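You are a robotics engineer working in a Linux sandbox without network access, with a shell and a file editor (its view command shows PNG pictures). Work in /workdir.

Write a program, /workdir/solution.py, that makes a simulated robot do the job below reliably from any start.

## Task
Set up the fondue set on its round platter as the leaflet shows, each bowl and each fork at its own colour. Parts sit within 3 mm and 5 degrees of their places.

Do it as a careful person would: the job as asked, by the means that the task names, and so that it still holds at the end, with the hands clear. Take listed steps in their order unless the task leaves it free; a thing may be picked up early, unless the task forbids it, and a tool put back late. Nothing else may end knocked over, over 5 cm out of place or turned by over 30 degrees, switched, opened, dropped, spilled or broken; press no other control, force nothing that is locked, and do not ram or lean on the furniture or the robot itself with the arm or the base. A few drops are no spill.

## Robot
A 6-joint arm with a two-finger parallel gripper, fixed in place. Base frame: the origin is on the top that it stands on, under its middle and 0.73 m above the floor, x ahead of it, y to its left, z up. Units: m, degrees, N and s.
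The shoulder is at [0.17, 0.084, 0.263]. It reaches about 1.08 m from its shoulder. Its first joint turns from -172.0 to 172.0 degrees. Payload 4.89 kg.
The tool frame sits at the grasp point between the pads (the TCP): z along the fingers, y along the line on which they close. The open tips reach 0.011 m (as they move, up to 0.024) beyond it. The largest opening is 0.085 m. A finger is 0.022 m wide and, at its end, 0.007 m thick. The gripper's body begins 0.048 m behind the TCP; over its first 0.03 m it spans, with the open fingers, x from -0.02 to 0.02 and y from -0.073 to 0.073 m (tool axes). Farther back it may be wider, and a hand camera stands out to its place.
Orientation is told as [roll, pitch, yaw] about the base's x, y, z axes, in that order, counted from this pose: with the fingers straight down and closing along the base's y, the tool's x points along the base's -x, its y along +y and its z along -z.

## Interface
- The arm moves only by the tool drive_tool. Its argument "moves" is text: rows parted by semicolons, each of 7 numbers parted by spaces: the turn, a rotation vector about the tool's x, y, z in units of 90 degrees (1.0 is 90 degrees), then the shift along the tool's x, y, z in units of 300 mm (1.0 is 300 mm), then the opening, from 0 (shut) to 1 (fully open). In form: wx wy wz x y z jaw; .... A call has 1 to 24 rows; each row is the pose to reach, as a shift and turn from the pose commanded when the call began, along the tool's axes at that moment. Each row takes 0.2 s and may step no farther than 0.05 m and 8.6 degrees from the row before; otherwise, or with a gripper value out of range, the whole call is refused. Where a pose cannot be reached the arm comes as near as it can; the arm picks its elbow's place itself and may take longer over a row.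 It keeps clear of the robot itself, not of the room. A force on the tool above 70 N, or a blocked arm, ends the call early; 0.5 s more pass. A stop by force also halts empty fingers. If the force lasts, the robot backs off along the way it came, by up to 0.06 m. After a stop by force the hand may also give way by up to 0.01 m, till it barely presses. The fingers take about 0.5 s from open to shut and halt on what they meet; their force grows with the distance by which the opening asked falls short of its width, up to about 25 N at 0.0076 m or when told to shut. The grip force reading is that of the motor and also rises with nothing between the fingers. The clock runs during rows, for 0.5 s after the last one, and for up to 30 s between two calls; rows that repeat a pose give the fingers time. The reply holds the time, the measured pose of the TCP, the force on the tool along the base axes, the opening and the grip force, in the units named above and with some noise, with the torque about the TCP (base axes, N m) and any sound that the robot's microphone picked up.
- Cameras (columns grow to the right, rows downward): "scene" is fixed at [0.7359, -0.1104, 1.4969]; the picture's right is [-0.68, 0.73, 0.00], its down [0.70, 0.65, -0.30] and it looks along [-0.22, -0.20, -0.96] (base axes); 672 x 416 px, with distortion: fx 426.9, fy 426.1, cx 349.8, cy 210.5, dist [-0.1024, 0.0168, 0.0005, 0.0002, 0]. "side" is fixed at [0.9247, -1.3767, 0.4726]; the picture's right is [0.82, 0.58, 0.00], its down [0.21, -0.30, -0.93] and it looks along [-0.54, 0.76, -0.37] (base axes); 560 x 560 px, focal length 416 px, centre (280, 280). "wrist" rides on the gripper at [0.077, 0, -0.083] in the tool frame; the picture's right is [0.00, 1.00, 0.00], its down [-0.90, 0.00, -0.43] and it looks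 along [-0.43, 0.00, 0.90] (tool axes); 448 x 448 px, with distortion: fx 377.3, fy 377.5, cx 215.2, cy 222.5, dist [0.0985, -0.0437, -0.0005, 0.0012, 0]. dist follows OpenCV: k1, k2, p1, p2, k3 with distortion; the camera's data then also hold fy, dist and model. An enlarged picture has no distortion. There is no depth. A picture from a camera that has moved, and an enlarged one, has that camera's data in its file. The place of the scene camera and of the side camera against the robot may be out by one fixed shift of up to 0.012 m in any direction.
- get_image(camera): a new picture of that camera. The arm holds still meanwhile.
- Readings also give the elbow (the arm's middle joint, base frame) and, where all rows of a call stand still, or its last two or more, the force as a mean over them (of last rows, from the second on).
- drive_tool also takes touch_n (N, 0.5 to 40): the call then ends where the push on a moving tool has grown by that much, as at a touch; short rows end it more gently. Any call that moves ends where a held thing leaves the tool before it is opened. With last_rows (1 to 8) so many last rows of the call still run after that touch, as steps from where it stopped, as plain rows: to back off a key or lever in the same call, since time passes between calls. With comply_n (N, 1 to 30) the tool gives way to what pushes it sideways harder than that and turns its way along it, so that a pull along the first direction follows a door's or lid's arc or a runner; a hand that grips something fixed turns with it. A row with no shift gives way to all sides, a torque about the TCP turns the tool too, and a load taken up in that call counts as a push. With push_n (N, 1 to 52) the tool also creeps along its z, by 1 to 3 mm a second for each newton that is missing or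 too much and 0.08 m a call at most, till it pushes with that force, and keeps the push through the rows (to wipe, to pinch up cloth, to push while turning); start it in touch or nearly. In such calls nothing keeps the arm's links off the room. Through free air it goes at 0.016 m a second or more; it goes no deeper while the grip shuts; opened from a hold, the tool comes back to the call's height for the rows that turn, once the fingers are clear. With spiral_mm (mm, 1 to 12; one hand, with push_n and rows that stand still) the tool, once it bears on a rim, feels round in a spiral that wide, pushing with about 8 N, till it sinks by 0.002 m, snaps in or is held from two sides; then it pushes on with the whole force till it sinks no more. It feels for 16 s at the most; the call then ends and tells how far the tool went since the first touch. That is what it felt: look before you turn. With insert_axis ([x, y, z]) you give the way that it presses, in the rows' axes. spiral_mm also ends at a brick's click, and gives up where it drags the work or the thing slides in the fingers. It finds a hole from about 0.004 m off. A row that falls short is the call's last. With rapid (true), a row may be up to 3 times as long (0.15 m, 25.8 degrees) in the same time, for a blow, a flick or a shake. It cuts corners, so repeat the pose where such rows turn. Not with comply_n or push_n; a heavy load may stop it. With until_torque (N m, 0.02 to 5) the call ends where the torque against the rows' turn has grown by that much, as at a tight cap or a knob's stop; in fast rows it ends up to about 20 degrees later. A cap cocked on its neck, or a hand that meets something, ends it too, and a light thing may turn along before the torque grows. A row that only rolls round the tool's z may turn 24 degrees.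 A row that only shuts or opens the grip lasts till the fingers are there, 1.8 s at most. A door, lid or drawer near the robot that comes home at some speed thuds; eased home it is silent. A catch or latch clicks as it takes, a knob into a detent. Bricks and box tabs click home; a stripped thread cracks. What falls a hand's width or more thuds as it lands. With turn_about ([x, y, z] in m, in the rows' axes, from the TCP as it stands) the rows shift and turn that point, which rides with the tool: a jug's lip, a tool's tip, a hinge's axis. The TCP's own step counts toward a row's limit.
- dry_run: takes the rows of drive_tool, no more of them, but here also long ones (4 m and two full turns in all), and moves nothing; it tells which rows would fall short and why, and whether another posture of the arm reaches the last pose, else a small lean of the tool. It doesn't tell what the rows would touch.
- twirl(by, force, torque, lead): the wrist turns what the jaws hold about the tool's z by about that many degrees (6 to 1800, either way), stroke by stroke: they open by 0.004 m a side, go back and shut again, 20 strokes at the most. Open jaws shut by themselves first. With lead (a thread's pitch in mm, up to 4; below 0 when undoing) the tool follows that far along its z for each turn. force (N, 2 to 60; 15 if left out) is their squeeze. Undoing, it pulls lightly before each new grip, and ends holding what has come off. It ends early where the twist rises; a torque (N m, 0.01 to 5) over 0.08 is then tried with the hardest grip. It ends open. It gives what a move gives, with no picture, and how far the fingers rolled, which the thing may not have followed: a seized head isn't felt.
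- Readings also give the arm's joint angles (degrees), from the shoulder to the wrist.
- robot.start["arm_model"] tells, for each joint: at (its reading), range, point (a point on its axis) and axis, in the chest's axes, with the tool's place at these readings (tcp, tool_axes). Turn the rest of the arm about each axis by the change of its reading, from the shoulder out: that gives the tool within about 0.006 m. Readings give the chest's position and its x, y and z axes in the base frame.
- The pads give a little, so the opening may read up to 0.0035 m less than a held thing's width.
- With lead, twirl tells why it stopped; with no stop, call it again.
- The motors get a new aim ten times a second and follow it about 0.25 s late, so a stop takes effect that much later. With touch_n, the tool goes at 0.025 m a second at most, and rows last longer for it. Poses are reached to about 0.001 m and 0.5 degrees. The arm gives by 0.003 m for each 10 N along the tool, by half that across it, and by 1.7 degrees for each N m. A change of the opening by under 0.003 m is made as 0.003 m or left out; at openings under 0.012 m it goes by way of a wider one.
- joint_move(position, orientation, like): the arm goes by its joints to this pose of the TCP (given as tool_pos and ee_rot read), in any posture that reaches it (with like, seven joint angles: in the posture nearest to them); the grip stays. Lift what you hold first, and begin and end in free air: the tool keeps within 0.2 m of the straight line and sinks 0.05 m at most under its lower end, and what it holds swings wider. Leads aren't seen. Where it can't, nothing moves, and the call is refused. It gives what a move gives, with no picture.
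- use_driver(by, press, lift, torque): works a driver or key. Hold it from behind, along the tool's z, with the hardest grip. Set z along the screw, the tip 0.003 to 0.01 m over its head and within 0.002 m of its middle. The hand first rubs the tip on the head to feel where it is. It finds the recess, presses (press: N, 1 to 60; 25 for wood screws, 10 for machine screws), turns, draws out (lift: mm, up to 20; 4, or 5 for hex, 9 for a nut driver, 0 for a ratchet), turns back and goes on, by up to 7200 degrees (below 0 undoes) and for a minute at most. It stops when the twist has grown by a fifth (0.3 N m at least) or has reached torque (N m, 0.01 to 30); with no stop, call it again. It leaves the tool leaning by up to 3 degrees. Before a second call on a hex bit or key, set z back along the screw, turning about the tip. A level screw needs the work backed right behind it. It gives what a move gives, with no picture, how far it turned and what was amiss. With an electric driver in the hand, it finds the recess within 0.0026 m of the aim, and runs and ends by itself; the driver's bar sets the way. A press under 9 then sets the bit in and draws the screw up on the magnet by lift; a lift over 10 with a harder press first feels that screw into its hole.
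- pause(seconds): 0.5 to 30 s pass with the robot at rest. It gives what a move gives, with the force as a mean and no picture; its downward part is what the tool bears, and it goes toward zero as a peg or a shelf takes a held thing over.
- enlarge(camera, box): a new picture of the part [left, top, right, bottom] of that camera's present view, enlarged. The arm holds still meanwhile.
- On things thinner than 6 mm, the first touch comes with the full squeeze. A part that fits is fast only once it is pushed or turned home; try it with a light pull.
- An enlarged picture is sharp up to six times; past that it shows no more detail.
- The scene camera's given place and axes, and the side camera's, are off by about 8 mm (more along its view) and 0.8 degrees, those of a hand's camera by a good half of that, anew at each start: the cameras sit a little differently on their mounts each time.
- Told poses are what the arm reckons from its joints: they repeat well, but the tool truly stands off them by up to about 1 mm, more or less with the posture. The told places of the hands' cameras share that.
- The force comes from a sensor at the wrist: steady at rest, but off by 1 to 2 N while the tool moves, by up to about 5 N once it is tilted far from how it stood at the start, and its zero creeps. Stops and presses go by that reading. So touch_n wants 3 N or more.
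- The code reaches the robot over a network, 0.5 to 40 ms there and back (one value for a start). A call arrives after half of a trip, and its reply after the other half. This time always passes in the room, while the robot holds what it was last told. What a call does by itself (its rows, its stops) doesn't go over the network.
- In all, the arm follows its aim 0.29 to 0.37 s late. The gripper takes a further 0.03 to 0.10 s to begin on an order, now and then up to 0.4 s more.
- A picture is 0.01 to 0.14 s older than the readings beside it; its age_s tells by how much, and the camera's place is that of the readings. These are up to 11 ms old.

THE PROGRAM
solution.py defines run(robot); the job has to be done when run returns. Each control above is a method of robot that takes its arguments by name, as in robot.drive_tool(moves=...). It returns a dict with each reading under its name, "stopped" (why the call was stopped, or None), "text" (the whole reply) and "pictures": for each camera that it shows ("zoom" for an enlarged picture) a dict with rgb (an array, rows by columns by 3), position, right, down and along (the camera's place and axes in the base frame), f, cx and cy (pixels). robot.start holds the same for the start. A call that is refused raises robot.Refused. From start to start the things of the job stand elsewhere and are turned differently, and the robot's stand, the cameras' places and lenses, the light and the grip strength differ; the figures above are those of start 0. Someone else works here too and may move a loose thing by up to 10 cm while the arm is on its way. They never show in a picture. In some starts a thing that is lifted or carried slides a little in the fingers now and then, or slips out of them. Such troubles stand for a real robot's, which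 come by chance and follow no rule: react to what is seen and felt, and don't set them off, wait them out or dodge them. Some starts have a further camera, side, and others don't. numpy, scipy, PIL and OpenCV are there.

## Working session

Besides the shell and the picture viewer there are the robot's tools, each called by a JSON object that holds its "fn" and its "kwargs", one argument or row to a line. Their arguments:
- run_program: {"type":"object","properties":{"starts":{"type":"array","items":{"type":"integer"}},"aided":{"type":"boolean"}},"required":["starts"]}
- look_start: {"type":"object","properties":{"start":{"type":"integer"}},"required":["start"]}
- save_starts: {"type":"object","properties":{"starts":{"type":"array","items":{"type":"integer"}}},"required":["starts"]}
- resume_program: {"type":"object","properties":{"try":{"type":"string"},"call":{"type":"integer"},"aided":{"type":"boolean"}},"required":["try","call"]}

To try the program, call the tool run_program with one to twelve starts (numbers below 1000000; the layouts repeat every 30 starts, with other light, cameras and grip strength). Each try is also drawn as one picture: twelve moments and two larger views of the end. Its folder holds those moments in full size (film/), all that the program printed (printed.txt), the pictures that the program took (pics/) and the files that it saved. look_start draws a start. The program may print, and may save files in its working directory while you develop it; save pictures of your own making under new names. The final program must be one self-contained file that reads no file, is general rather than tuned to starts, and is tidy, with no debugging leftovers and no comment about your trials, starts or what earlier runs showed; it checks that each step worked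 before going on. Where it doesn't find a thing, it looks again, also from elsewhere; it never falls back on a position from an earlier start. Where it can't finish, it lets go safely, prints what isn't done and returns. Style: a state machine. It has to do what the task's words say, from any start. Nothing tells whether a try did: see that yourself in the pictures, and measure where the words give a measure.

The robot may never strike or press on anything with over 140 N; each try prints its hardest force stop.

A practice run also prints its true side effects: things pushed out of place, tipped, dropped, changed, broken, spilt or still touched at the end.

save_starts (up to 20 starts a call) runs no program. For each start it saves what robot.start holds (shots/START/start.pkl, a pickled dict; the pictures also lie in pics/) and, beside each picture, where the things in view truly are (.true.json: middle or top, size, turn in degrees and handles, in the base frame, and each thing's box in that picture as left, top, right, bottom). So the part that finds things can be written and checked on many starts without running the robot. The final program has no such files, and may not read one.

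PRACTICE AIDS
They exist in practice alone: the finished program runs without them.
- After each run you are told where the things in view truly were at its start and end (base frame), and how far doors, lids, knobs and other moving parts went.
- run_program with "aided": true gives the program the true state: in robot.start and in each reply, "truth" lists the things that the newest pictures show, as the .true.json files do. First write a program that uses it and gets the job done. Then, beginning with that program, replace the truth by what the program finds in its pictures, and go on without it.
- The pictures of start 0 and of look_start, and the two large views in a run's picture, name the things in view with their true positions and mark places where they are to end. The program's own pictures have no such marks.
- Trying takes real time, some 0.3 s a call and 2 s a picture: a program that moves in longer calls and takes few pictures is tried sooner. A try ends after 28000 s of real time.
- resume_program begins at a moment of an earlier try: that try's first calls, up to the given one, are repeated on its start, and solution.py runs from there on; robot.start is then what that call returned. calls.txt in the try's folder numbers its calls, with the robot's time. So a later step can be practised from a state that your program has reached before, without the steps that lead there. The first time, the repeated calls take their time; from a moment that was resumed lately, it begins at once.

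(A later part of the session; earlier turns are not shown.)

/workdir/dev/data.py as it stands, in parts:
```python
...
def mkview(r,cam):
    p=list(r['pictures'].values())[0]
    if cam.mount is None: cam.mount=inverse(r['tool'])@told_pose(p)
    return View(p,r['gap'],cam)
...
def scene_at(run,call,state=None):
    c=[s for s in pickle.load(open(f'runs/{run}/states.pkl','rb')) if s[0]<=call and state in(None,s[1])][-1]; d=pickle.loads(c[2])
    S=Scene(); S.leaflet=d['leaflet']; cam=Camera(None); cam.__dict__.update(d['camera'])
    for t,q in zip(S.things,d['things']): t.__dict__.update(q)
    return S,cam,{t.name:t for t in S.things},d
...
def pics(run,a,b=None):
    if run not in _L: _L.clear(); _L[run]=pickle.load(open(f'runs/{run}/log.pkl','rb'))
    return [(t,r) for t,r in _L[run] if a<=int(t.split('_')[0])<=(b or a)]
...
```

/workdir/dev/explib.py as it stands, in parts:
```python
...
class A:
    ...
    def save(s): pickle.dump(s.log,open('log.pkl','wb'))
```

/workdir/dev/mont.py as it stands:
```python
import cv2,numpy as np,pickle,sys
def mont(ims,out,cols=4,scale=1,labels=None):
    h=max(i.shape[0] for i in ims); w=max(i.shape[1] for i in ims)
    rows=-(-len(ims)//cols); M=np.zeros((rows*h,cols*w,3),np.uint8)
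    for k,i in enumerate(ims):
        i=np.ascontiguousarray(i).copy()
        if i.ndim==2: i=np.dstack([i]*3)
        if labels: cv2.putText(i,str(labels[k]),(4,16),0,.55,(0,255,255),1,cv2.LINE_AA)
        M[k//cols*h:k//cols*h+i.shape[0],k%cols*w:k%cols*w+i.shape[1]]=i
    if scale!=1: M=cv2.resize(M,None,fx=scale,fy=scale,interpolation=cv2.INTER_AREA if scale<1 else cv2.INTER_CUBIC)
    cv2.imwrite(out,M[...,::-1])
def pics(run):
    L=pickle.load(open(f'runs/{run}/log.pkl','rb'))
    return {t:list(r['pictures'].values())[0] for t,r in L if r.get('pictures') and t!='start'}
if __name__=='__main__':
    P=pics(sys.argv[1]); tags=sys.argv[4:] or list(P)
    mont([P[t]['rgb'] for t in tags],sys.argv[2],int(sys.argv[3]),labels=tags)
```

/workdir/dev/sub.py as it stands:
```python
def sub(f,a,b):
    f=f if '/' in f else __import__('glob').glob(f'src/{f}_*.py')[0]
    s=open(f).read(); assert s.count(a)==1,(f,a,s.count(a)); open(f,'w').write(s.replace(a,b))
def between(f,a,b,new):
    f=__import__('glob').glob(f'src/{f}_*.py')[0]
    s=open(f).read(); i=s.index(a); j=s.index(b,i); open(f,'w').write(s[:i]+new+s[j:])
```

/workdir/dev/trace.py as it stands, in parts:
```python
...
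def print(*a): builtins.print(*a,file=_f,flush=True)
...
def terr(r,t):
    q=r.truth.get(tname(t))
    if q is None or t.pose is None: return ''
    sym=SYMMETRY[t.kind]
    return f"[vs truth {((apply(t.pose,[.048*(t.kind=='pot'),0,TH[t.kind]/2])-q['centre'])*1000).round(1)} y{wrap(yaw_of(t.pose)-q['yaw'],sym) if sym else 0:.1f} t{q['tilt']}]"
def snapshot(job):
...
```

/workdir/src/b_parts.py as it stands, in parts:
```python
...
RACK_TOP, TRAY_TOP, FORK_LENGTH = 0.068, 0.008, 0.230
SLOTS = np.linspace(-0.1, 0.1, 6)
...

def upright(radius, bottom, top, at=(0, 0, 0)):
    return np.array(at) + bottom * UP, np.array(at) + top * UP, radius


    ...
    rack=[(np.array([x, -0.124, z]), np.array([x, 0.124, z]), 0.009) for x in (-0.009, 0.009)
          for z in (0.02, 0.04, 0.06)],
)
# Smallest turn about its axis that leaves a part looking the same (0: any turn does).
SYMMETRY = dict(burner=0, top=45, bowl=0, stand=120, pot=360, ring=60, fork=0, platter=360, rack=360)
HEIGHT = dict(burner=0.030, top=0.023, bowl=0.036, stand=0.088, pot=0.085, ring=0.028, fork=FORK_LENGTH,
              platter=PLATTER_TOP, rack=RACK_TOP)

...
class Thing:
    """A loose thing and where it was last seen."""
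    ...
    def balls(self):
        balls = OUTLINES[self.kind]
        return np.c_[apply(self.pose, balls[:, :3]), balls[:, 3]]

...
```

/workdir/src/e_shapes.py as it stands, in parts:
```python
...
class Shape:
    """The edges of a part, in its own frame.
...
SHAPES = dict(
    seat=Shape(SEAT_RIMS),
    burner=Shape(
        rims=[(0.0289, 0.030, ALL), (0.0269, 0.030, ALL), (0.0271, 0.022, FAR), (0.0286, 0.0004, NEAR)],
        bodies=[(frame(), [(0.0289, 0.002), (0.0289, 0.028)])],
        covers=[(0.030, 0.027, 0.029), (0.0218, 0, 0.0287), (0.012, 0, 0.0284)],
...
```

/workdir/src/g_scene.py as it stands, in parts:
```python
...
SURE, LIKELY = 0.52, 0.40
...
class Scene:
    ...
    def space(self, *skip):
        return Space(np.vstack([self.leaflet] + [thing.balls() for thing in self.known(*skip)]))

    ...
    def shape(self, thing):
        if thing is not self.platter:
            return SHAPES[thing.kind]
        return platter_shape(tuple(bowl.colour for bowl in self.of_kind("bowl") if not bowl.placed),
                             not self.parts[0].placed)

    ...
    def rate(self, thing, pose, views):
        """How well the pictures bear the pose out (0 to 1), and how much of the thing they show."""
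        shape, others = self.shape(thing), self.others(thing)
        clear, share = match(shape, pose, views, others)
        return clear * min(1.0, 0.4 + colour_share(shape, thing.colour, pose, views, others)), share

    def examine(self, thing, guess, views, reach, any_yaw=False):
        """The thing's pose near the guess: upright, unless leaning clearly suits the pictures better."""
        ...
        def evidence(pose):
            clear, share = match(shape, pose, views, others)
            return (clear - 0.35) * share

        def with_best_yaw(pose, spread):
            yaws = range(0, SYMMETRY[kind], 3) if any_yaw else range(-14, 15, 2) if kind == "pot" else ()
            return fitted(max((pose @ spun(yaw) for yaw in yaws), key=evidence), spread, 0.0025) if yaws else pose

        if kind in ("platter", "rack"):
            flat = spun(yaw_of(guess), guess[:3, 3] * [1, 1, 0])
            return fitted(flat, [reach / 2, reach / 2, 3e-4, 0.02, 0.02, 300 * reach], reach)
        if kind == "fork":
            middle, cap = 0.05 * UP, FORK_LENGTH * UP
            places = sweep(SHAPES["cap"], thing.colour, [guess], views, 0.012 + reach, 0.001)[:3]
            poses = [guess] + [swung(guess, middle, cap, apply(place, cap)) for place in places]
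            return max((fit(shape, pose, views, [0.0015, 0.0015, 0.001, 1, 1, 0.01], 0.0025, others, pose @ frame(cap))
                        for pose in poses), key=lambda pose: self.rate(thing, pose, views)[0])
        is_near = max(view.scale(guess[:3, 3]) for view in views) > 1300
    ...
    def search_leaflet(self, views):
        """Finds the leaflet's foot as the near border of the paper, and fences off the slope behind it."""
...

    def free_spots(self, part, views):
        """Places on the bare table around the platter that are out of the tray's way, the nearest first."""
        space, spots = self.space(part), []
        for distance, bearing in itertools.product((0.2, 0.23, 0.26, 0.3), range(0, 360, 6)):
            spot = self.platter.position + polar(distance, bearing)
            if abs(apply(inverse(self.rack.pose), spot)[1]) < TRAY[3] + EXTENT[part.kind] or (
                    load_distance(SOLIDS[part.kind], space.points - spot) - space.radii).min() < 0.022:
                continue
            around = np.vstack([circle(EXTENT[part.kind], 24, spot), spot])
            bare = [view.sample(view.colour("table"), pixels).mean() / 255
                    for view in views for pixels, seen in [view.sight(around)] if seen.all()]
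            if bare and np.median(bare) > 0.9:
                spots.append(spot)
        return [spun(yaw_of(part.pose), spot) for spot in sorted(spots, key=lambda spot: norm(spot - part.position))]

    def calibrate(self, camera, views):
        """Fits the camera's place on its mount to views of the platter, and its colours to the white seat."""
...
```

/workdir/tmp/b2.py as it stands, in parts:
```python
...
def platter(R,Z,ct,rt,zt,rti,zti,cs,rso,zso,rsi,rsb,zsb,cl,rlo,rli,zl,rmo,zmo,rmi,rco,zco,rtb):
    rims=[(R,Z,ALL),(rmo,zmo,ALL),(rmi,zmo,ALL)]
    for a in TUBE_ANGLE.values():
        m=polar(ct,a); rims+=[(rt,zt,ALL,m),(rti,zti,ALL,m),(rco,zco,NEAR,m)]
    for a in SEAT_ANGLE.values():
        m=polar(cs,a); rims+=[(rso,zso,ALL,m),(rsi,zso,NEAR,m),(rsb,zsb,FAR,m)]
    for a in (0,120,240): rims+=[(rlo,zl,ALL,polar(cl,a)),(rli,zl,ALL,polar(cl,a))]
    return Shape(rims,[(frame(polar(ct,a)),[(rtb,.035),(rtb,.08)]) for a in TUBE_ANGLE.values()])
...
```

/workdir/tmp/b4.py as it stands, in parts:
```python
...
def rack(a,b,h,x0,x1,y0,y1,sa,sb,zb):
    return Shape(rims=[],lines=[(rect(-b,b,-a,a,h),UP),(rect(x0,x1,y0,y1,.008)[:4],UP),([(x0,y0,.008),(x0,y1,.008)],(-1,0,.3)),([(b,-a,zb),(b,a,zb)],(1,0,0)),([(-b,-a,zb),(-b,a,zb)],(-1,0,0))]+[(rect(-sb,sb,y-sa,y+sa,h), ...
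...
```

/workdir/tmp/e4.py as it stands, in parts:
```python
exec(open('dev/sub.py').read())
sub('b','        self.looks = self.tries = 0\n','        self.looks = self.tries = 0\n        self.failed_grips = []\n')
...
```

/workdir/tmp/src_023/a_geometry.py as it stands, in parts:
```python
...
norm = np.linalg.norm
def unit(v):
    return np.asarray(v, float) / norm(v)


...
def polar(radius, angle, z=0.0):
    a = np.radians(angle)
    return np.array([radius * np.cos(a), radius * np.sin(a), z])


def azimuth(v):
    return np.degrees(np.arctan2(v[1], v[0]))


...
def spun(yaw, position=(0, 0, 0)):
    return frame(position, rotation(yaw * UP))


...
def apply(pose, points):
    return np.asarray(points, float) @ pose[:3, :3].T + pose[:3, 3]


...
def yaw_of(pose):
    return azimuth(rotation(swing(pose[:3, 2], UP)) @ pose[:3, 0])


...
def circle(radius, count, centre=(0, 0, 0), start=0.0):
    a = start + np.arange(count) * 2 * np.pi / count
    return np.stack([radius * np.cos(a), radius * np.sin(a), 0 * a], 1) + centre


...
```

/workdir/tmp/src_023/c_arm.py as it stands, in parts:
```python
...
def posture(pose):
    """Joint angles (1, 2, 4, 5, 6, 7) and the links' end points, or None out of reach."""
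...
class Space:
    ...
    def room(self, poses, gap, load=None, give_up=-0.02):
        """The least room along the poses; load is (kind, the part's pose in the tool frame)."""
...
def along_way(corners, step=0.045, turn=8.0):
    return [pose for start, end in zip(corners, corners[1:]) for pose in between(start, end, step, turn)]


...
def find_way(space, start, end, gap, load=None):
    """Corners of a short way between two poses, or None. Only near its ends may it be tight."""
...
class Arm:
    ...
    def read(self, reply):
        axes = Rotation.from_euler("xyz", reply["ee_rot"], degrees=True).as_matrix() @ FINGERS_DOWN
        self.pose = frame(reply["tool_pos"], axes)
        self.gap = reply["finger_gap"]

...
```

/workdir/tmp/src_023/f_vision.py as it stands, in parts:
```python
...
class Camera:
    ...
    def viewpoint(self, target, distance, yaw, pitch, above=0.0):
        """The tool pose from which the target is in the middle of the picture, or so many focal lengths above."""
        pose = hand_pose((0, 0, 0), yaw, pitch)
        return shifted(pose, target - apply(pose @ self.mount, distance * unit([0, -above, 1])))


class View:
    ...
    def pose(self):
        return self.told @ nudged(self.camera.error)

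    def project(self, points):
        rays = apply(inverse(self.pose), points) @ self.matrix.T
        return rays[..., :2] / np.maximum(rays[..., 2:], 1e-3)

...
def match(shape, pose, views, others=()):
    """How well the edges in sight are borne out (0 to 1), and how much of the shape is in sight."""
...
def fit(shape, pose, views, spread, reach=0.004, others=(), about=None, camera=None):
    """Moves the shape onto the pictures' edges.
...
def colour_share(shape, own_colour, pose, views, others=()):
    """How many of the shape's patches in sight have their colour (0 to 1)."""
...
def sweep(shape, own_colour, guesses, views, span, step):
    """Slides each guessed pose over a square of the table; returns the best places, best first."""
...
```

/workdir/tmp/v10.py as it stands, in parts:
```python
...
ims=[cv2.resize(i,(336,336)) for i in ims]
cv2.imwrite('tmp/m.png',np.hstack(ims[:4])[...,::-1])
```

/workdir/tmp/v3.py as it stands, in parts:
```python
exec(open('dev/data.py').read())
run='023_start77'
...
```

```bash
cd /workdir && grep -H -A2 -B1 "STOP.*left the tool" runs/02[0-9]_start*/trace.txt | grep -v "^--" | sed -E 's/runs\/([0-9]+)_start([0-9]+)\/trace.txt./\1-\2 /; s/stopped in row ([0-9]+): the held.*measured one/row\1/; s/cpu *[0-9.]+//; s/\[vs truth//' | grep -v -E "(CARRY|LIFT|LOWER|INSERT): " | cut -c1-130; grep -A6 "CHOOSE.*white fork" runs/024_start109/trace.txt | tail -22 | cut -c1-150;  grep -B3 -A3 "CHECK: the white fork" runs/024_start109/trace.txt | cut -c1-150
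```

```text
022-65  366 GRASP      ring [ 432.4 -932.9    7.8] t0.0 gap 57.7  [ 0.4  2.1 -0.2] y0.6 t0]
022-65    STOP 371 row5 [0.1, -0.2, 0.3] [0.4322, -0.9328, 0.091] 0.0
022-65  370 LIFT       ring [ 432.4 -932.9    7.8] t0.0 gap 0.0  [ 0.4  0.1 -0.2] y2.6 t0]
022-68   27 GRASP      top [ 483.  -186.4    0.9] t0.0 gap 28.8  [ 1.  -0.4  0.4] y-0.2 t0]
022-68    STOP 32 row5 [0.0, 0.6, -0.6] [0.4824, -0.1862, 0.0805] 0.0
022-68   31 LIFT       top [ 483.  -186.4    0.9] t0.0 gap 0.0  [2.  1.6 0.4] y-0.2 t0]
022-68  172 LIFT       white bowl [ 491.  -103.    53.9] t0.0 gap 58.0  [-0.   0.   0.9] y0.0 t0]
022-68    STOP 176 row7 [0.0, -0.7, 1.0] [0.4699, -0.3213, 0.1295] 0.0
022-68  174 CARRY      white bowl [ 490.8 -103.1   53.7] t0.1 gap 0.0  [ 12.8 120.9  45.7] y0.0 t0] lean [ 3. 14.] yaw -14
023-75  145 GRASP      yellow bowl [ 495.  -184.9    7.8] t0.0 gap 58.1  [ 1.   0.1 -0.2] y0.0 t0]
023-75    STOP 150 row5 [1.2, -0.2, -0.3] [0.4948, -0.1858, 0.0861] 0.0156
023-75  149 LIFT       yellow bowl [ 495.  -184.9    7.8] t0.0 gap 15.6  [-0.  -3.9 -0.2] y0.0 t0]
023-77  421 LIFT       pot [ 188.3 -729.5   53.2] t11.7 gap 5.9  [ 0.   0.4 -1.9] y0.2 t10]
023-77    STOP 425 row13 [0.1, -0.3, 0.7] [0.2245, -0.5584, 0.2082] 0.0
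023-77  423 CARRY      pot [ 187.3 -730.    53.6] t11.0 gap 0.0  [-96.6 -42.1  35.2] y-11.9 t15] lean [15. -8.] yaw -110
024-106  220 GRASP      red bowl [ 417.5 -129.7    7.7] t0.0 gap 57.2  [-0.5  0.3 -0.3] y0.0 t0]
024-106    STOP 225 row5 [-2.1, 0.4, -0.4] [0.4167, -0.1296, 0.0858] 0.0
024-106  224 LIFT       red bowl [ 417.5 -129.7    7.7] t0.0 gap 0.0  [-0.5  1.3 -0.3] y0.0 t0]
024-84  106 LIFT       blue bowl [492.6 -33.9  53.1] t0.1 gap 56.5  [-0.4  1.1  0.1] y0.0 t1]
024-84    STOP 110 row5 [-1.0, 0.8, 0.1] [0.5326, -0.1455, 0.1109] 0.0
024-84  108 CARRY      blue bowl [492.6 -33.9  53.1] t0.1 gap 0.0  [-6.4 19.1 45.1] y0.0 t0] lean [11. 10.] yaw -49
024-84  268 LIFT       stand [ 382.9 -755.3   53.5] t0.7 gap 14.8  [-0.7  1.4  0.5] y-1.4 t0]
024-84    STOP 272 row6 [0.3, -0.1, -0.5] [0.491, -0.555, 0.1829] 0.0
024-84  270 CARRY      stand [ 382.9 -755.3   53.5] t0.7 gap 0.0  [ -96.7 -121.6   49.5] y10.6 t176] lean [-0. -0.] yaw -45
024-90   28 GRASP      blue bowl [519.3 -20.6   0.5] t0.0 gap 57.3  [-0.7 -0.6  0.5] y0.0 t0]
024-90    STOP 33 row5 [0.3, 0.1, -0.8] [0.5188, -0.0205, 0.0779] 0.0097
024-90   32 LIFT       blue bowl [519.3 -20.6   0.5] t0.0 gap 9.7  [ 8.3 -9.6  0.5] y0.0 t0]
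024-90   97 GRASP      burner [ 493.2 -263.4    9. ] t0.0 gap 57.7  [-0.8  0.6  1. ] y0.0 t0]
024-90    STOP 102 row5 [0.1, -0.6, -1.0] [0.4936, -0.2634, 0.0862] 0.0
024-90  101 LIFT       burner [ 493.2 -263.4    9. ] t0.0 gap 0.0  [-1.8  0.6  1. ] y0.0 t0]
 454 CHOOSE    cpu 0.1 white fork [ 383.8 -130.1    8. ] t0.0 gap 25.3 [vs truth [-2.2 -0.1  0. ] y0.0 t1]
 454 APPROACH  cpu 0.2 white fork [ 379.8 -128.3    8.5] t2.1 gap 25.3 [vs truth [-2.2  0.6  0.5] y0.0 t1] lean [ -0. -15.] yaw -181
 457 GRASP     cpu 0.0 white fork [ 379.8 -128.3    8.5] t2.1 gap 12.5 [vs truth [-2.2  1.6  0.5] y0.0 t1]
 461 LIFT      cpu 0.5 white fork [ 365.7 -129.6   84.2] t5.5 gap 12.5 [vs truth [-9.3 -0.4  0.7] y0.0 t1]
 465 CARRY     cpu 0.6 white fork [ 307.9 -606.8  102. ] t2.3 gap 12.5 [vs truth [-6.8 -3.1 -0.1] y0.0 t5] lean [  1. -19.] yaw -178
 470 INSERT    cpu 0.3 white fork [ 300.7 -601.8   22. ] t0.0 gap 12.5 [vs truth [-2.3 -7.8 -0. ] y0.0 t4]
 477 RELEASE   cpu 0.0 white fork [ 300.7 -601.8   22. ] t0.0 gap 25.3 [vs truth [ 46.7  30.2 115. ] y0.0 t95]
 465 CARRY     cpu 0.6 white fork [ 307.9 -606.8  102. ] t2.3 gap 12.5 [vs truth [-6.8 -3.1 -0.1] y0.0 t5] lean [  1. -19.] yaw -178
 470 INSERT    cpu 0.3 white fork [ 300.7 -601.8   22. ] t0.0 gap 12.5 [vs truth [-2.3 -7.8 -0. ] y0.0 t4]
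 477 RELEASE   cpu 0.0 white fork [ 300.7 -601.8   22. ] t0.0 gap 25.3 [vs truth [ 46.7  30.2 115. ] y0.0 t95]
CHECK: the white fork is not where it was seen
 479 CHECK     cpu 1.4 white fork [ 300.7 -601.8   22. ] t0.0 gap 25.3 [vs truth [ 46.7  30.2 115. ] y0.0 t95] err [0.4 0.1 0.  0. ] placed False
 484 RECOVER   cpu 0.0 white fork [ 300.7 -601.8   22. ] t0.0 gap 25.3 [vs truth [ 46.7  30.2 115. ] y0.0 t95]
 488 SURVEY    cpu 2.8 doubt: white bowl, white fork
```

```bash
cd /workdir && cat > tmp/t1.py <<'E'
exec(open('dev/data.py').read())
run='024_start107'
S,cam,N,d=scene_at(run,293,'CARRY'); print(S.platter.position, S.leaflet[:,:3].min(0),S.leaflet[:,:3].max(0)); print(S.leaflet[[0,9,10,-1]])
ims=[]
for t,r in pics(run,9,20)[:6:2]+pics(run,293,299):
    v=mkview(r,cam); im=v.rgb.copy()
    for u in v.project(S.leaflet[:,:3]): cv2.circle(im,tuple(int(a) for a in u.clip(-999,999)),2,(255,0,0),-1)
    cv2.putText(im,t[:14],(5,20),0,.6,(255,255,0),2); ims.append(cv2.resize(im,(330,330)))
cv2.imwrite('tmp/m.png',np.vstack([np.hstack(ims[:3]),np.hstack((ims[3:]+[ims[0]*0]*3)[:3])])[:,:,::-1])
E
python3 tmp/t1.py; ls runs/024_start107/film | head -20
```

```text
[ 0.31 -0.43  0.  ] [-0.09 -0.61  0.  ] [ 0.12 -0.36  0.28]
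[[ 0.07 -0.36  0.    0.01]
 [ 0.12 -0.58  0.    0.01]
 [ 0.06 -0.36  0.03  0.01]
 [-0.04 -0.61  0.28  0.01]]
00_0s.png
01_26s.png
02_97s.png
03_124s.png
04_158s.png
05_202s.png
06_284s.png
07_355s.png
08_442s.png
09_549s.png
10_772s.png
11_906s.png
```

View /workdir/tmp/m.png

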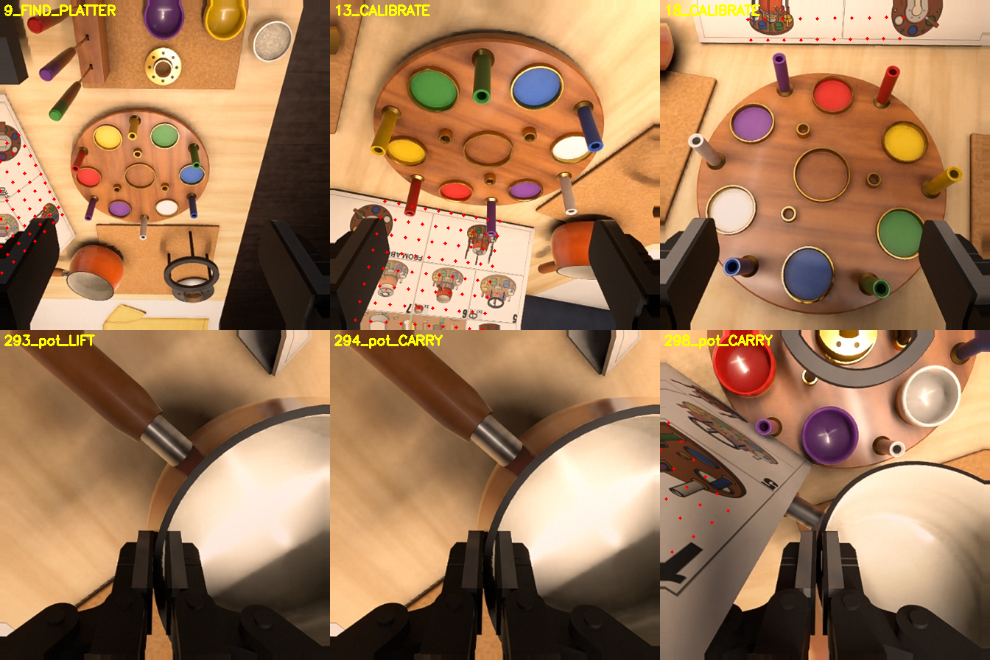

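```bash
cd /workdir && cat > tmp/t1.py <<'E'
exec(open('dev/data.py').read())
import os
ims=[]
for run in ('024_start107','024_start84','024_start61','023_start72','023_start78','022_start68'):
    S,cam,N,d=scene_at(run,30); L=S.leaflet[:,:3]; foot=L[L[:,2]==0]; a=unit(foot[-1]-foot[0]); up=unit(L[len(foot)]-L[0])
    o=foot[0]+a*((S.platter.position-foot[0])@a)
    us=np.arange(-.35,.35,.002); vs=np.arange(.36,-.04,-.002)
    G=o+us[None,:,None]*a+vs[:,None,None]*up
    acc=np.zeros(G.shape); n=np.zeros(G.shape[:2])
    for t,r in pics(run,1,21):
        v=mkview(r,cam); px=v.project(G.reshape(-1,3)).reshape(*G.shape[:2],2).astype(np.float32)
        ok=cv2.remap(v.free,px,None,cv2.INTER_NEAREST)>0
        if (v.pose[:3,3]-o)@np.cross(a,up)*np.sign(np.cross(a,up)[2])<.05: continue
        acc+=cv2.remap(v.rgb,px,None,cv2.INTER_LINEAR)*ok[...,None]; n+=ok
    im=(acc/np.maximum(n,1)[...,None]).astype(np.uint8)
    for p in (foot[0],foot[-1]): x=int(((p-o)@a+.35)/.002); cv2.line(im,(x,0),(x,200),(255,0,0),1)
    for k in range(8): cv2.line(im,(25+50*k,190),(25+50*k,200),(0,255,0),1)
    ims.append(im); print(run,round(norm(o-S.platter.position),3),round(azimuth(o-S.platter.position)),((foot[[0,-1]]-o)@a).round(3))
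cv2.imwrite('tmp/m.png',np.vstack([np.hstack(ims[:3]),np.hstack(ims[3:])])[:,:,::-1])
E
python3 tmp/t1.py; python3 -c "
from PIL import Image
im=Image.open('/workdir/runs/024_start107/film/00_0s.png'); print(im.size); im.thumbnail((700,700)); im.save('/workdir/tmp/m2.png')"
```

```text
(640, 400)Traceback (most recent call last):
  File "/workdir/tmp/t1.py", line 5, in <module>
    S,cam,N,d=scene_at(run,30); L=S.leaflet[:,:3]; foot=L[L[:,2]==0]; a=unit(foot[-1]-foot[0]); up=unit(L[len(foot)]-L[0])
                                                                             ~~~~^^^^
IndexError: index -1 is out of bounds for axis 0 with size 0
```

View /workdir/tmp/m.png

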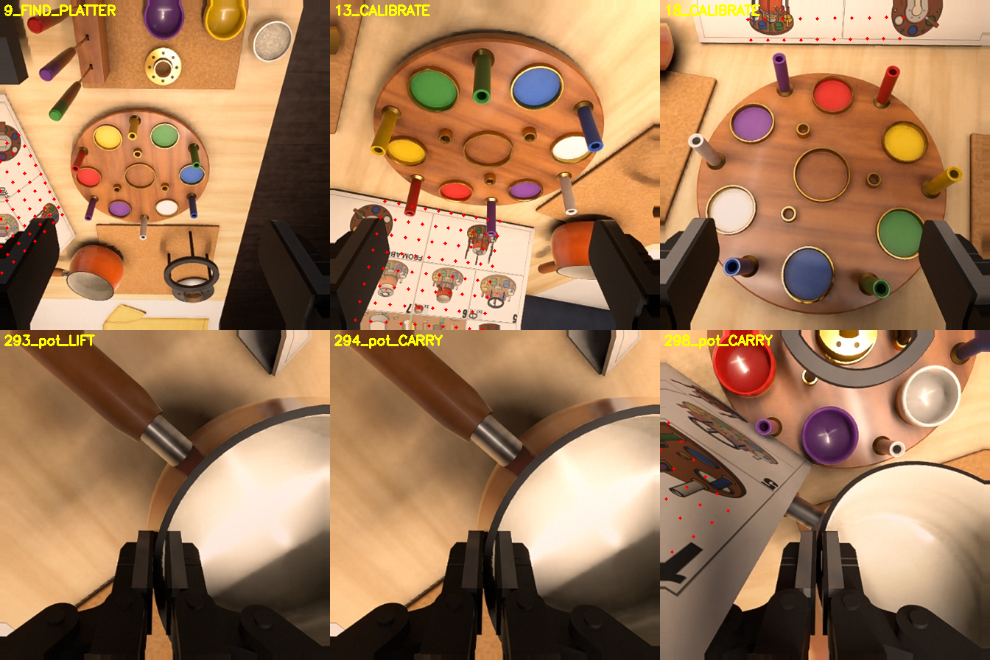

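View /workdir/tmp/m2.png

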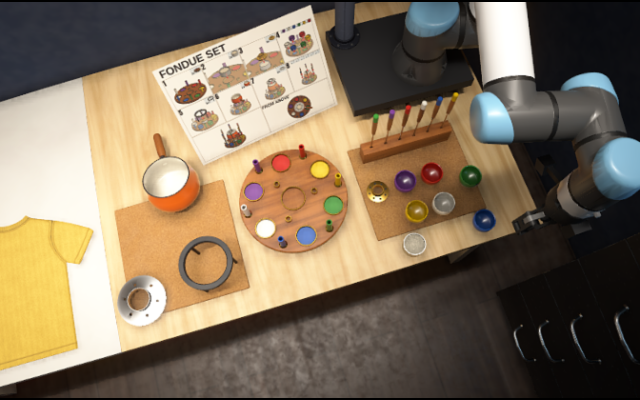

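```bash
cd /workdir && for r in runs/02[234]_start*; do echo -n "${r#runs/0}:$(grep -m1 -o 'leaflet [0-9]*' $r/trace.txt | cut -d' ' -f2) "; done; echo; sed -i "s/S,cam,N,d=scene_at(run,30);/S,cam,N,d=scene_at(run,60);/; s/'024_start84','024_start61','023_start72','023_start78','022_start68'/'024_start87','024_start85','023_start72','023_start78','022_start68'/" tmp/t1.py; python3 tmp/t1.py; sed -n 1,75p src/e_shapes.py; sed -n '/    rack=Shape/,/^)/p' src/e_shapes.py
```

```text
22_start60:204 22_start62:120 22_start63:108 22_start65:120 22_start68:132 22_start69:132 22_start70:192 22_start71:120 23_start72:120 23_start73:108 23_start74:120 23_start75:120 23_start76:120 23_start77:120 23_start78:108 23_start79:120 23_start80:120 23_start81:180 23_start82:192 23_start83:108 24_start104:120 24_start106:108 24_start107:120 24_start109:120 24_start61:108 24_start84:108 24_start85:120 24_start86:120 24_start87:108 24_start88:132 24_start89:108 24_start90:132 


# ------------------------------------------------------------------ what the parts look like

ALL, NEAR, FAR = 0, 1, -1


class Shape:
    """The edges of a part, in its own frame.

    rims:    (radius, height, half that shows, frame if not the part's own) of circles
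    bodies:  (frame, profile of (radius, height)) of turned bodies, which give outlines
    bulges:  (radius, height, roundness, steepest slope) of rounded bands, which give outlines too
    lines:   (corners, the way their face looks) of chains of straight edges
    covers:  (height, inner radius, outer radius) of discs that hide what lies behind them
    patches: (colour, or None for the part's own, points) of places that show a colour
    """

    def __init__(self, rims=(), bodies=(), bulges=(), lines=(), covers=(), patches=()):
        self.bulges, self.covers, self.patches = bulges, covers, patches
        rows = []
        for radius, height, half, *place in rims:
            place = place[0] if place else frame()
            out = circle(1.0, int(np.clip(radius / 0.0007, 14, 72)), start=0.1)
            rows.append(np.c_[apply(place, radius * out + height * UP), np.cross(UP, out) @ place[:3, :3].T,
                              half * out @ place[:3, :3].T])
        for corners, facing in lines:
            for start, end in itertools.pairwise(np.array(corners, float)):
                points = np.linspace(start, end, int(norm(end - start) / 0.008) + 5)[1:-1]
                rows.append(np.c_[points, np.tile([*unit(end - start), *facing], (len(points), 1))])
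        self.creases = np.vstack(rows)
        self.bodies = []
        for place, profile in bodies:
            steps = []
            for low, high in zip(np.array(profile), np.array(profile[1:])):
                count, slope = int(norm(high - low) / 0.005) + 1, unit(high - low)
                steps += [[*(low + (high - low) * (k + 0.5) / count), slope[1], -slope[0]] for k in range(count)]
            self.bodies.append((place, np.array(steps)))

    def edges(self, eye):
        """Points on the edges, their directions, and which of them show from the eye."""
        points, directions = [self.creases[:, :3]], [self.creases[:, 3:6]]
        shown = [((eye - points[0]) * self.creases[:, 6:]).sum(1) >= 0]
        for place, steps in self.bodies:
            seen_from = apply(inverse(place), eye)
            radius, height, outward, upward = steps.T
            cosine = (radius * outward + (height - seen_from[2]) * upward) / (norm(seen_from[:2]) * outward + 1e-9)
            for sign in (1, -1):
                a = np.arctan2(seen_from[1], seen_from[0]) + sign * np.arccos(np.clip(cosine, -1, 1))
                point = np.c_[radius * np.cos(a), radius * np.sin(a), height]
                normal = np.c_[outward * np.cos(a), outward * np.sin(a), upward]
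                points.append(apply(place, point))
                directions.append(np.cross(normal, point - seen_from) @ place[:3, :3].T)
                shown.append(abs(cosine) < 0.9)
        for radius, height, roundness, steepest in self.bulges:
            out = circle(1.0, 48)
            ahead, above = out @ eye - radius + roundness, eye[2] - height
            slope = np.arctan2(above, ahead) - np.arccos(np.minimum(roundness / np.hypot(above, ahead), 1))
            normal = np.cos(slope)[:, None] * out + np.sin(slope)[:, None] * UP
            points.append((radius - roundness) * out + height * UP + roundness * normal)
            directions.append(np.cross(normal, points[-1] - eye))
            shown.append(abs(slope) < np.radians(steepest))
        points, directions, shown = np.vstack(points), np.vstack(directions), np.concatenate(shown)
        for height, inner, outer in self.covers:
            share = (height - points[:, 2]) / (eye[2] - points[:, 2] + 1e-9)
            passing = norm(points[:, :2] + share[:, None] * (eye[:2] - points[:, :2]), axis=1)
            shown &= ~((share > 1e-3) & (share < 1) & (passing > inner) & (passing < outer))
        return points, directions, shown


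SEAT_RIMS = [(0.0261, 0.0263, ALL), (0.0245, 0.0263, NEAR), (0.0239, 0.0235, FAR)]


@functools.cache
def platter_shape(free_seats=(), free_middle=False):
    rack=Shape(
        lines=[(rectangle(-0.017, 0.017, -0.132, 0.132, RACK_TOP), UP), (rectangle(*TRAY, TRAY_TOP)[:4], UP),
               (rectangle(*TRAY, TRAY_TOP)[3:], (-1, 0, 0.3))]
        + [([(x, -0.132, TRAY_TOP), (x, 0.132, TRAY_TOP)], (x, 0, 0)) for x in (-0.017, 0.017)]
        + [([(x, y - 0.004, RACK_TOP), (x, y + 0.004, RACK_TOP)], UP) for x in (-0.002, 0.002) for y in SLOTS],
        patches=[("wood", np.array([[0.009, y, RACK_TOP] for y in SLOTS]))]),
)Traceback (most recent call last):
  File "/workdir/tmp/t1.py", line 5, in <module>
    S,cam,N,d=scene_at(run,60); L=S.leaflet[:,:3]; foot=L[L[:,2]==0]; a=unit(foot[-1]-foot[0]); up=unit(L[len(foot)]-L[0])
                                                                             ~~~~^^^^
IndexError: index -1 is out of bounds for axis 0 with size 0
```

```bash
cd /workdir && sed -i "s/L\[:,2\]==0/L[:,2]<.01/; s/'024_start87','024_start85'/'023_start81','024_start85'/" tmp/t1.py; python3 tmp/t1.py
```

```text
024_start107 0.221 -168 [-0.12  0.1 ]
023_start81 0.187 170 [-0.09  0.26]
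024_start85 0.228 -170 [-0.11  0.12]
023_start72 0.218 -176 [-0.07  0.16]
023_start78 0.212 177 [-0.07  0.13]
022_start68 0.199 170 [-0.1   0.15]
```

View /workdir/tmp/m.png

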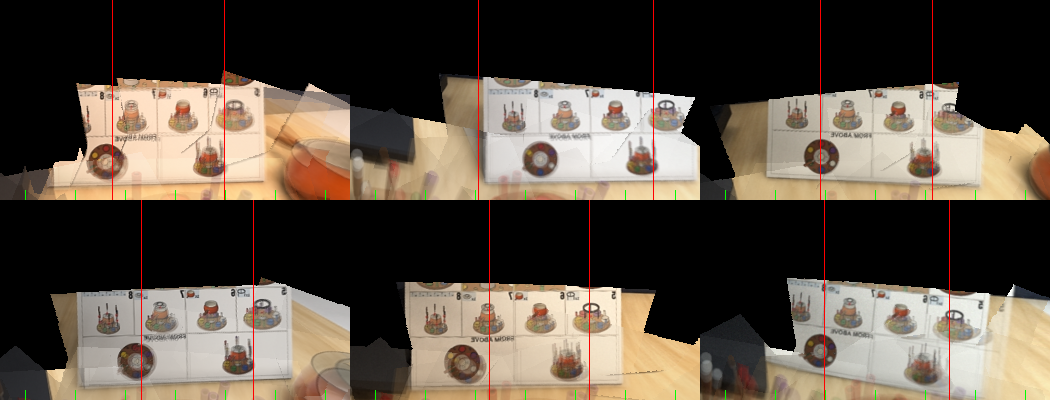

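```bash
cd /workdir; grep -n "rectangle" src/*.py | head -3; grep -n "leaflet\|LEAFLET" src/*.py dev/*.py | cut -c1-160; cat > tmp/ed.py <<'E'
exec(open('dev/sub.py').read())
sub('b','''def upright(radius''','''def on_leaflet(aside, up):
    """A point of the leaflet, a board that slopes back from its foot."""
    return np.array([-up / 2, aside, up * np.sqrt(0.75)])


def upright(radius''')
sub('b','''          for z in (0.02, 0.04, 0.06)],
''','''          for z in (0.02, 0.04, 0.06)],
    leaflet=[(on_leaflet(-0.215, up), on_leaflet(0.215, up), 0.006) for up in np.linspace(0, 0.3, 11)]
    + [upright(0.006, 0, on_leaflet(aside, up)[2], on_leaflet(aside, up) * [1, 1, 0])
       for aside in (-0.21, 0.21) for up in np.linspace(0.05, 0.3, 6)],
''')
sub('b','platter=360, rack=360)','platter=360, rack=360, leaflet=360)')
sub('b','rack=RACK_TOP)','rack=RACK_TOP, leaflet=0.0)')
sub('e','''for y in SLOTS]))]),
''','''for y in SLOTS]))]),
    leaflet=Shape(
        lines=[([on_leaflet(*corner) for corner in corners], on_leaflet(0, 1)[::-1] * [1, 1, -1]) for corners in (
            [(-0.21, 0.297), (-0.21, 0), (0.21, 0), (0.21, 0.297)], [(-0.2, 0.096), (0.2, 0.096)],
            [(-0.2, 0.187), (0.2, 0.187)], [(0, 0.01), (0, 0.27)],
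            [(-0.104, 0.1), (-0.104, 0.27)], [(0.104, 0.1), (0.104, 0.27)])],
        patches=[("paper", np.array([on_leaflet(aside, up) for aside in (-0.19, -0.03, 0.03, 0.19)
                                     for up in (0.02, 0.05, 0.105)]))]),
''')
E
python3 tmp/ed.py; cat > tmp/t1.py <<'E'
exec(open('dev/data.py').read())
import os
ims=[]; sh=SHAPES['leaflet']
runs=sorted(os.path.basename(r) for r in glob.glob('runs/02[34]_start*'))
for run in runs:
    S,cam,N,d=scene_at(run,60,'CHOOSE') if run!='024_start87' else scene_at(run,60)
    V=[mkview(r,cam) for t,r in pics(run,1,30) if 'PLATTER' in t or 'CALIB' in t][-6:]
    t0=time.time(); c=S.platter.position*[1,1,0]
    G=sweep(sh,None,[spun(y,c+polar(.22,y+180)) for y in range(0,360,4)],V,.12,.008)[:8]
    F=[fit(sh,g,V,[.01,.01,3e-4,.02,.02,3],.012) for g in G]
    R=[(match(sh,p,V)[0]*min(1,.4+colour_share(sh,None,p,V)),match(sh,p,V)[1]) for p in F]; i=np.argmax([r[0] for r in R]); p=F[i]
    print(run[3:],len(V),i,np.round(R[i],2),np.round(sorted(r[0] for r in R)[::-3],2),p[:2,3].round(3),round(yaw_of(p),1),round(time.time()-t0,1))
    if len(ims)<9:
        us=np.arange(-.3,.3,.002); vs=np.arange(.32,-.04,-.002)
        G=apply(p,np.array([on_leaflet(u,v) for v in vs for u in us])).reshape(len(vs),len(us),3)
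        acc=np.zeros(G.shape); n=np.zeros(G.shape[:2])
        for v in V:
            px=v.project(G.reshape(-1,3)).reshape(*G.shape[:2],2).astype(np.float32); ok=cv2.remap(v.free,px,None,cv2.INTER_NEAREST)>0
            acc+=cv2.remap(v.rgb,px,None,cv2.INTER_LINEAR)*ok[...,None]; n+=ok
        im=(acc/np.maximum(n,1)[...,None]).astype(np.uint8)
        for q in sh.creases[::2,:3]: im[int((.32-q[2]/.866)/.002+.5),int((q[1]+.3)/.002+.5)]=(255,0,0)
        ims.append(im)
cv2.imwrite('tmp/m.png',np.vstack([np.hstack(ims[k:k+3]) for k in (0,3,6)])[:,:,::-1])
E
python3 tmp/t1.py
```

```text
src/e_shapes.py:90:def rectangle(back, front, right, left, height):
src/e_shapes.py:146:        lines=[(rectangle(-0.017, 0.017, -0.132, 0.132, RACK_TOP), UP), (rectangle(*TRAY, TRAY_TOP)[:4], UP),
src/e_shapes.py:147:               (rectangle(*TRAY, TRAY_TOP)[3:], (-1, 0, 0.3))]
src/a_geometry.py:1:"""Sets up the fondue set on its platter, in the leaflet's order, guided by the wrist camera.
src/b_parts.py:3:# ------------------------------------------------------------------ the set, as the leaflet shows it
src/g_scene.py:6:LEAFLET_SLOPE = 60.0
src/g_scene.py:49:        self.leaflet = np.zeros((0, 4))
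src/g_scene.py:58:        return Space(np.vstack([self.leaflet] + [thing.balls() for thing in self.known(*skip)]))
src/g_scene.py:227:    def search_leaflet(self, views):
src/g_scene.py:228:        """Finds the leaflet's foot as the near border of the paper, and fences off the slope behind it."""
src/g_scene.py:242:        self.leaflet = np.array([[*(middle + polar(distance + z / np.tan(np.radians(LEAFLET_SLOPE)), bearing, z)
src/h_task.py:217:        if not scene.search_leaflet(views):
src/h_task.py:219:            scene.search_leaflet(views)
dev/data.py:28:    S=Scene(); S.leaflet=d['leaflet']; cam=Camera(None); cam.__dict__.update(d['camera'])
dev/trace.py:30:    return pickle.dumps(dict(job=d,things=[dict(t.__dict__) for t in job.scene.things],leaflet=job.scene.leaflet,camera=dict(job.camera.__dict__
dev/trace.py:32:    d=pickle.loads(blob); job.__dict__.update(d['job']); job.scene.leaflet=d['leaflet']; job.camera.__dict__.update(d['camera']); job.arm.aim=d[
dev/trace.py:48:        if state.name=='CALIBRATE': s+=f" cam {(job.camera.error[:3]*1000).round(1)} {np.degrees(job.camera.error[3:]).round(2)} leaflet {len(jo
_start72 6 3 [0.81 0.66] [0.81 0.81 0.63] [ 0.06 -0.51] 1.6 1.5
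_start73 6 3 [0.83 0.72] [0.83 0.83 0.57] [ 0.1  -0.44] -1.8 1.4
_start74 6 7 [0.81 0.68] [0.81 0.81 0.53] [ 0.1  -0.46] 10.0 1.4
_start75 6 1 [0.82 0.75] [0.82 0.82 0.62] [ 0.09 -0.5 ] -0.1 1.4Traceback (most recent call last):
  File "/workdir/tmp/t1.py", line 6, in <module>
    S,cam,N,d=scene_at(run,60,'CHOOSE') if run!='024_start87' else scene_at(run,60)
              ~~~~~~~~^^^^^^^^^^^^^^^^^
  File "<string>", line 27, in scene_at
IndexError: list index out of range
```

View /workdir/tmp/m.png

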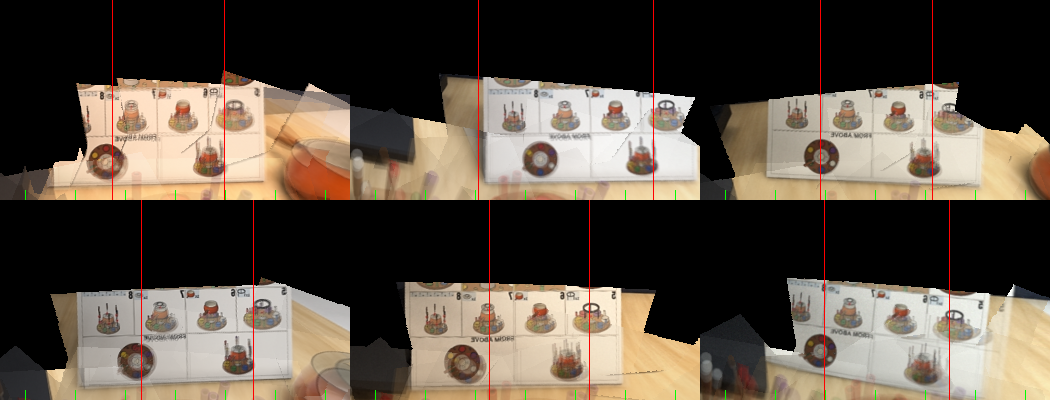

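```bash
cd /workdir && sed -i "s/scene_at(run,60,'CHOOSE') if run!='024_start87' else //" tmp/t1.py && python3 tmp/t1.py 2>&1 | tail -22 && echo OK
```

```text
_start74 6 7 [0.81 0.68] [0.81 0.81 0.53] [ 0.1  -0.46] 10.0 1.3
_start75 6 1 [0.82 0.75] [0.82 0.82 0.62] [ 0.09 -0.5 ] -0.1 1.3
_start76 6 6 [0.3  0.81] [0.3  0.29 0.29] [ 0.29 -0.66] 84.5 1.4
_start77 6 5 [0.81 0.65] [0.81 0.81 0.81] [ 0.1  -0.45] 10.2 1.4
_start78 6 6 [0.74 0.86] [0.74 0.28 0.26] [ 0.09 -0.45] -2.9 1.3
_start79 6 3 [0.82 0.63] [0.82 0.82 0.6 ] [ 0.08 -0.48] 8.1 1.4
_start80 6 1 [0.81 0.6 ] [0.81 0.81 0.81] [ 0.04 -0.49] 1.6 1.4
_start81 6 6 [0.78 0.65] [0.78 0.77 0.55] [ 0.09 -0.57] -10.6 1.4
_start82 6 0 [0.81 0.77] [0.81 0.81 0.59] [ 0.1  -0.49] -1.6 1.4
_start83 6 5 [0.83 0.78] [0.83 0.83 0.83] [ 0.09 -0.45] -3.4 1.3
_start104 6 3 [0.76 0.69] [0.76 0.76 0.5 ] [ 0.1  -0.46] 9.9 1.4
_start106 6 2 [0.79 0.81] [0.79 0.79 0.26] [ 0.1  -0.46] 4.4 1.4
_start107 6 4 [0.8  0.59] [0.8 0.8 0.8] [ 0.1  -0.45] 10.3 1.6
_start109 6 0 [0.8  0.67] [0.8  0.8  0.56] [ 0.08 -0.49] 7.9 1.5
_start61 6 3 [0.81 0.57] [0.81 0.81 0.6 ] [ 0.04 -0.44] -2.7 1.5
_start84 6 7 [0.82 0.67] [0.82 0.82 0.82] [ 0.07 -0.53] 0.4 1.5
_start85 6 3 [0.8  0.58] [0.8  0.8  0.58] [ 0.08 -0.51] 13.3 1.3
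_start86 6 3 [0.81 0.71] [0.81 0.81 0.6 ] [ 0.09 -0.53] -1.0 1.4
_start87 6 6 [0.81 0.65] [0.81 0.81 0.81] [ 0.1  -0.46] -8.7 1.4
_start88 6 7 [0.83 0.78] [0.83 0.83 0.57] [ 0.1  -0.49] 2.4 1.4
_start89 6 1 [0.83 0.59] [0.83 0.83 0.53] [ 0.08 -0.62] -7.0 1.3
_start90 6 3 [0.8  0.79] [0.8  0.8  0.52] [ 0.11 -0.45] -1.4 1.3
OK
```

View /workdir/tmp/m.png

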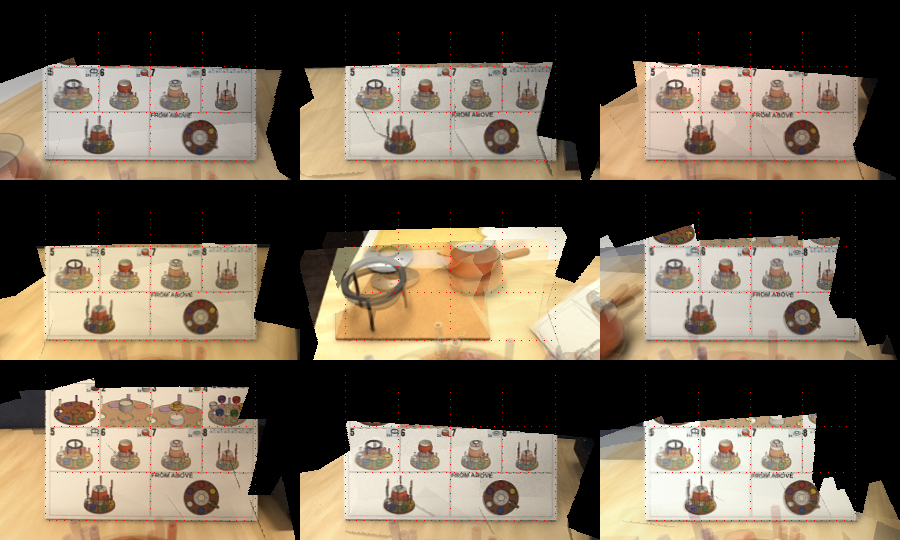

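```bash
cd /workdir && cat dev/sub.py; cat > tmp/ed.py <<'E'
exec(open('dev/sub.py').read())
sub('g','LEAFLET_SLOPE = 60.0\n','')
between('g','    def search_leaflet(self, views):','    def free_spots(','''    def search_leaflet(self, views):
        """Looks for the leaflet, which faces the platter from somewhere; tells whether it was plain to see."""
        leaflet, best = Thing("leaflet"), SURE
        guesses = [spun(yaw, self.platter.position - polar(0.22, yaw)) for yaw in range(0, 360, 3)]
        for guess in sweep(SHAPES["leaflet"], None, guesses, views, 0.2, 0.008)[:30]:
            leaflet.pose = self.examine(leaflet, guess, views, 0.012)
            rating = self.rate(leaflet, leaflet.pose, views)[0]
            if rating > best:
                best, self.leaflet = rating, leaflet.balls()
        return best > 0.7

''')
sub('g','''        if kind in ("platter", "rack"):
            flat''','''        if kind in ("platter", "rack", "leaflet"):
            flat''')
E
python3 tmp/ed.py; sed -n '/def search_leaflet/,/def free_spots/p' src/g_scene.py | tail -4; cat > tmp/t1.py <<'E'
exec(open('dev/data.py').read())
for run in ('023_start78','024_start89','024_start106','023_start76'):
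    S,cam,N,d=scene_at(run,60); V=[mkview(r,cam) for t,r in pics(run,1,30) if 'PLATTER' in t or 'CALIB' in t][-6:]
    S.calibrate(cam,V); t0=time.time(); print(S.search_leaflet(V),S.leaflet.mean(0),len(S.leaflet),time.time()-t0)
S,cam,N,d=scene_at('024_start87',21,'SURVEY'); sp=S.space(); aim=d['aim']; print(aim,posture(aim)[0],sp.room([aim],.085))
tray=apply(S.rack.pose,(.13,0,0)); yaw=azimuth(tray)-40
def cost(change): return abs(change[0]) / 40 + abs(change[1]) / 20 + abs(change[2] - 1) / 0.15
changes = sorted(itertools.product(range(-180, 180, 20), range(-45, 31, 15), (1, 0.85, 1.15, 0.7)), key=cost)
poses=[cam.viewpoint(tray,.5*f,yaw+t,15+l) for t,l,f in changes]
poses=[p for p in poses if sp.room([p],.085)>.016][:6]
for p in poses:
    print(p[:3,3],posture(p)[0],find_way(sp,aim,p,.085) is not None,[round(sp.room([q],.085),3) for q in along_way([aim,p],.03,10)])
E
python3 tmp/t1.py
```

```text
def sub(f,a,b):
    f=f if '/' in f else __import__('glob').glob(f'src/{f}_*.py')[0]
    s=open(f).read(); assert s.count(a)==1,(f,a,s.count(a)); open(f,'w').write(s.replace(a,b))
def between(f,a,b,new):
    f=__import__('glob').glob(f'src/{f}_*.py')[0]
    s=open(f).read(); i=s.index(a); j=s.index(b,i); open(f,'w').write(s[:i]+new+s[j:])
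                best, self.leaflet = rating, leaflet.balls()
        return best > 0.7

    def free_spots(self, part, views):
True [ 0.01 -0.44  0.12  0.01] 502 8.623241662979126
True [-0.01 -0.61  0.12  0.01] 502 9.592541694641113
True [ 0.01 -0.46  0.12  0.01] 502 8.280245542526245
True [ 0.02 -0.46  0.12  0.01] 502 8.667977094650269
[[ 0.94  0.34 -0.08  0.45]
 [ 0.34 -0.94 -0.03 -0.37]
 [-0.09  0.   -1.    0.4 ]
 [ 0.    0.    0.    1.  ]] [-55.95   5.88  89.64  94.3   94.85 104.1 ] 0.015462457884476637
[ 0.36 -0.07  0.39] [-41.85 -22.4  113.09  76.04  86.72  12.35] True [np.float64(0.017), np.float64(0.019), np.float64(0.021), np.float64(0.023), np.float64(0.025), np.float64(0.027), np.float64(0.03), np.float64(0.033), np.float64(0.036), np.float64(0.04), np.float64(0.044), np.float64(0.048)]
[ 0.37 -0.06  0.39] [-43.24 -23.43 114.12  77.81  82.25  30.51] True [np.float64(0.017), np.float64(0.019), np.float64(0.021), np.float64(0.023), np.float64(0.025), np.float64(0.027), np.float64(0.03), np.float64(0.033), np.float64(0.037), np.float64(0.041), np.float64(0.045)]
[ 0.35 -0.08  0.39] [-40.39 -21.83 112.68  75.92  91.49  -5.57] True [np.float64(0.017), np.float64(0.019), np.float64(0.02), np.float64(0.022), np.float64(0.024), np.float64(0.026), np.float64(0.029), np.float64(0.031), np.float64(0.034), np.float64(0.037), np.float64(0.04), np.float64(0.044), np.float64(0.048), np.float64(0.052)]
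[0.3  0.01 0.37] [-30.63 -43.42 127.68  84.26  90.    23.99] True [np.float64(0.017), np.float64(0.018), np.float64(0.02), np.float64(0.022), np.float64(0.024), np.float64(0.027), np.float64(0.03), np.float64(0.033), np.float64(0.037), np.float64(0.042), np.float64(0.048), np.float64(0.055), np.float64(0.064), np.float64(0.075)]
[ 0.42 -0.15  0.39] [-46.11  -0.21  96.08  66.14  85.75   7.39] True [np.float64(0.017), np.float64(0.018), np.float64(0.02), np.float64(0.021), np.float64(0.023), np.float64(0.024), np.float64(0.026), np.float64(0.028), np.float64(0.029), np.float64(0.031), np.float64(0.033), np.float64(0.035), np.float64(0.036), np.float64(0.038)]
[ 0.35 -0.06  0.47] [-41.31 -23.21 102.73  64.9   86.58  12.87] True [np.float64(0.017), np.float64(0.019), np.float64(0.021), np.float64(0.023), np.float64(0.025), np.float64(0.028), np.float64(0.03), np.float64(0.034), np.float64(0.037), np.float64(0.041), np.float64(0.045), np.float64(0.05)]
```

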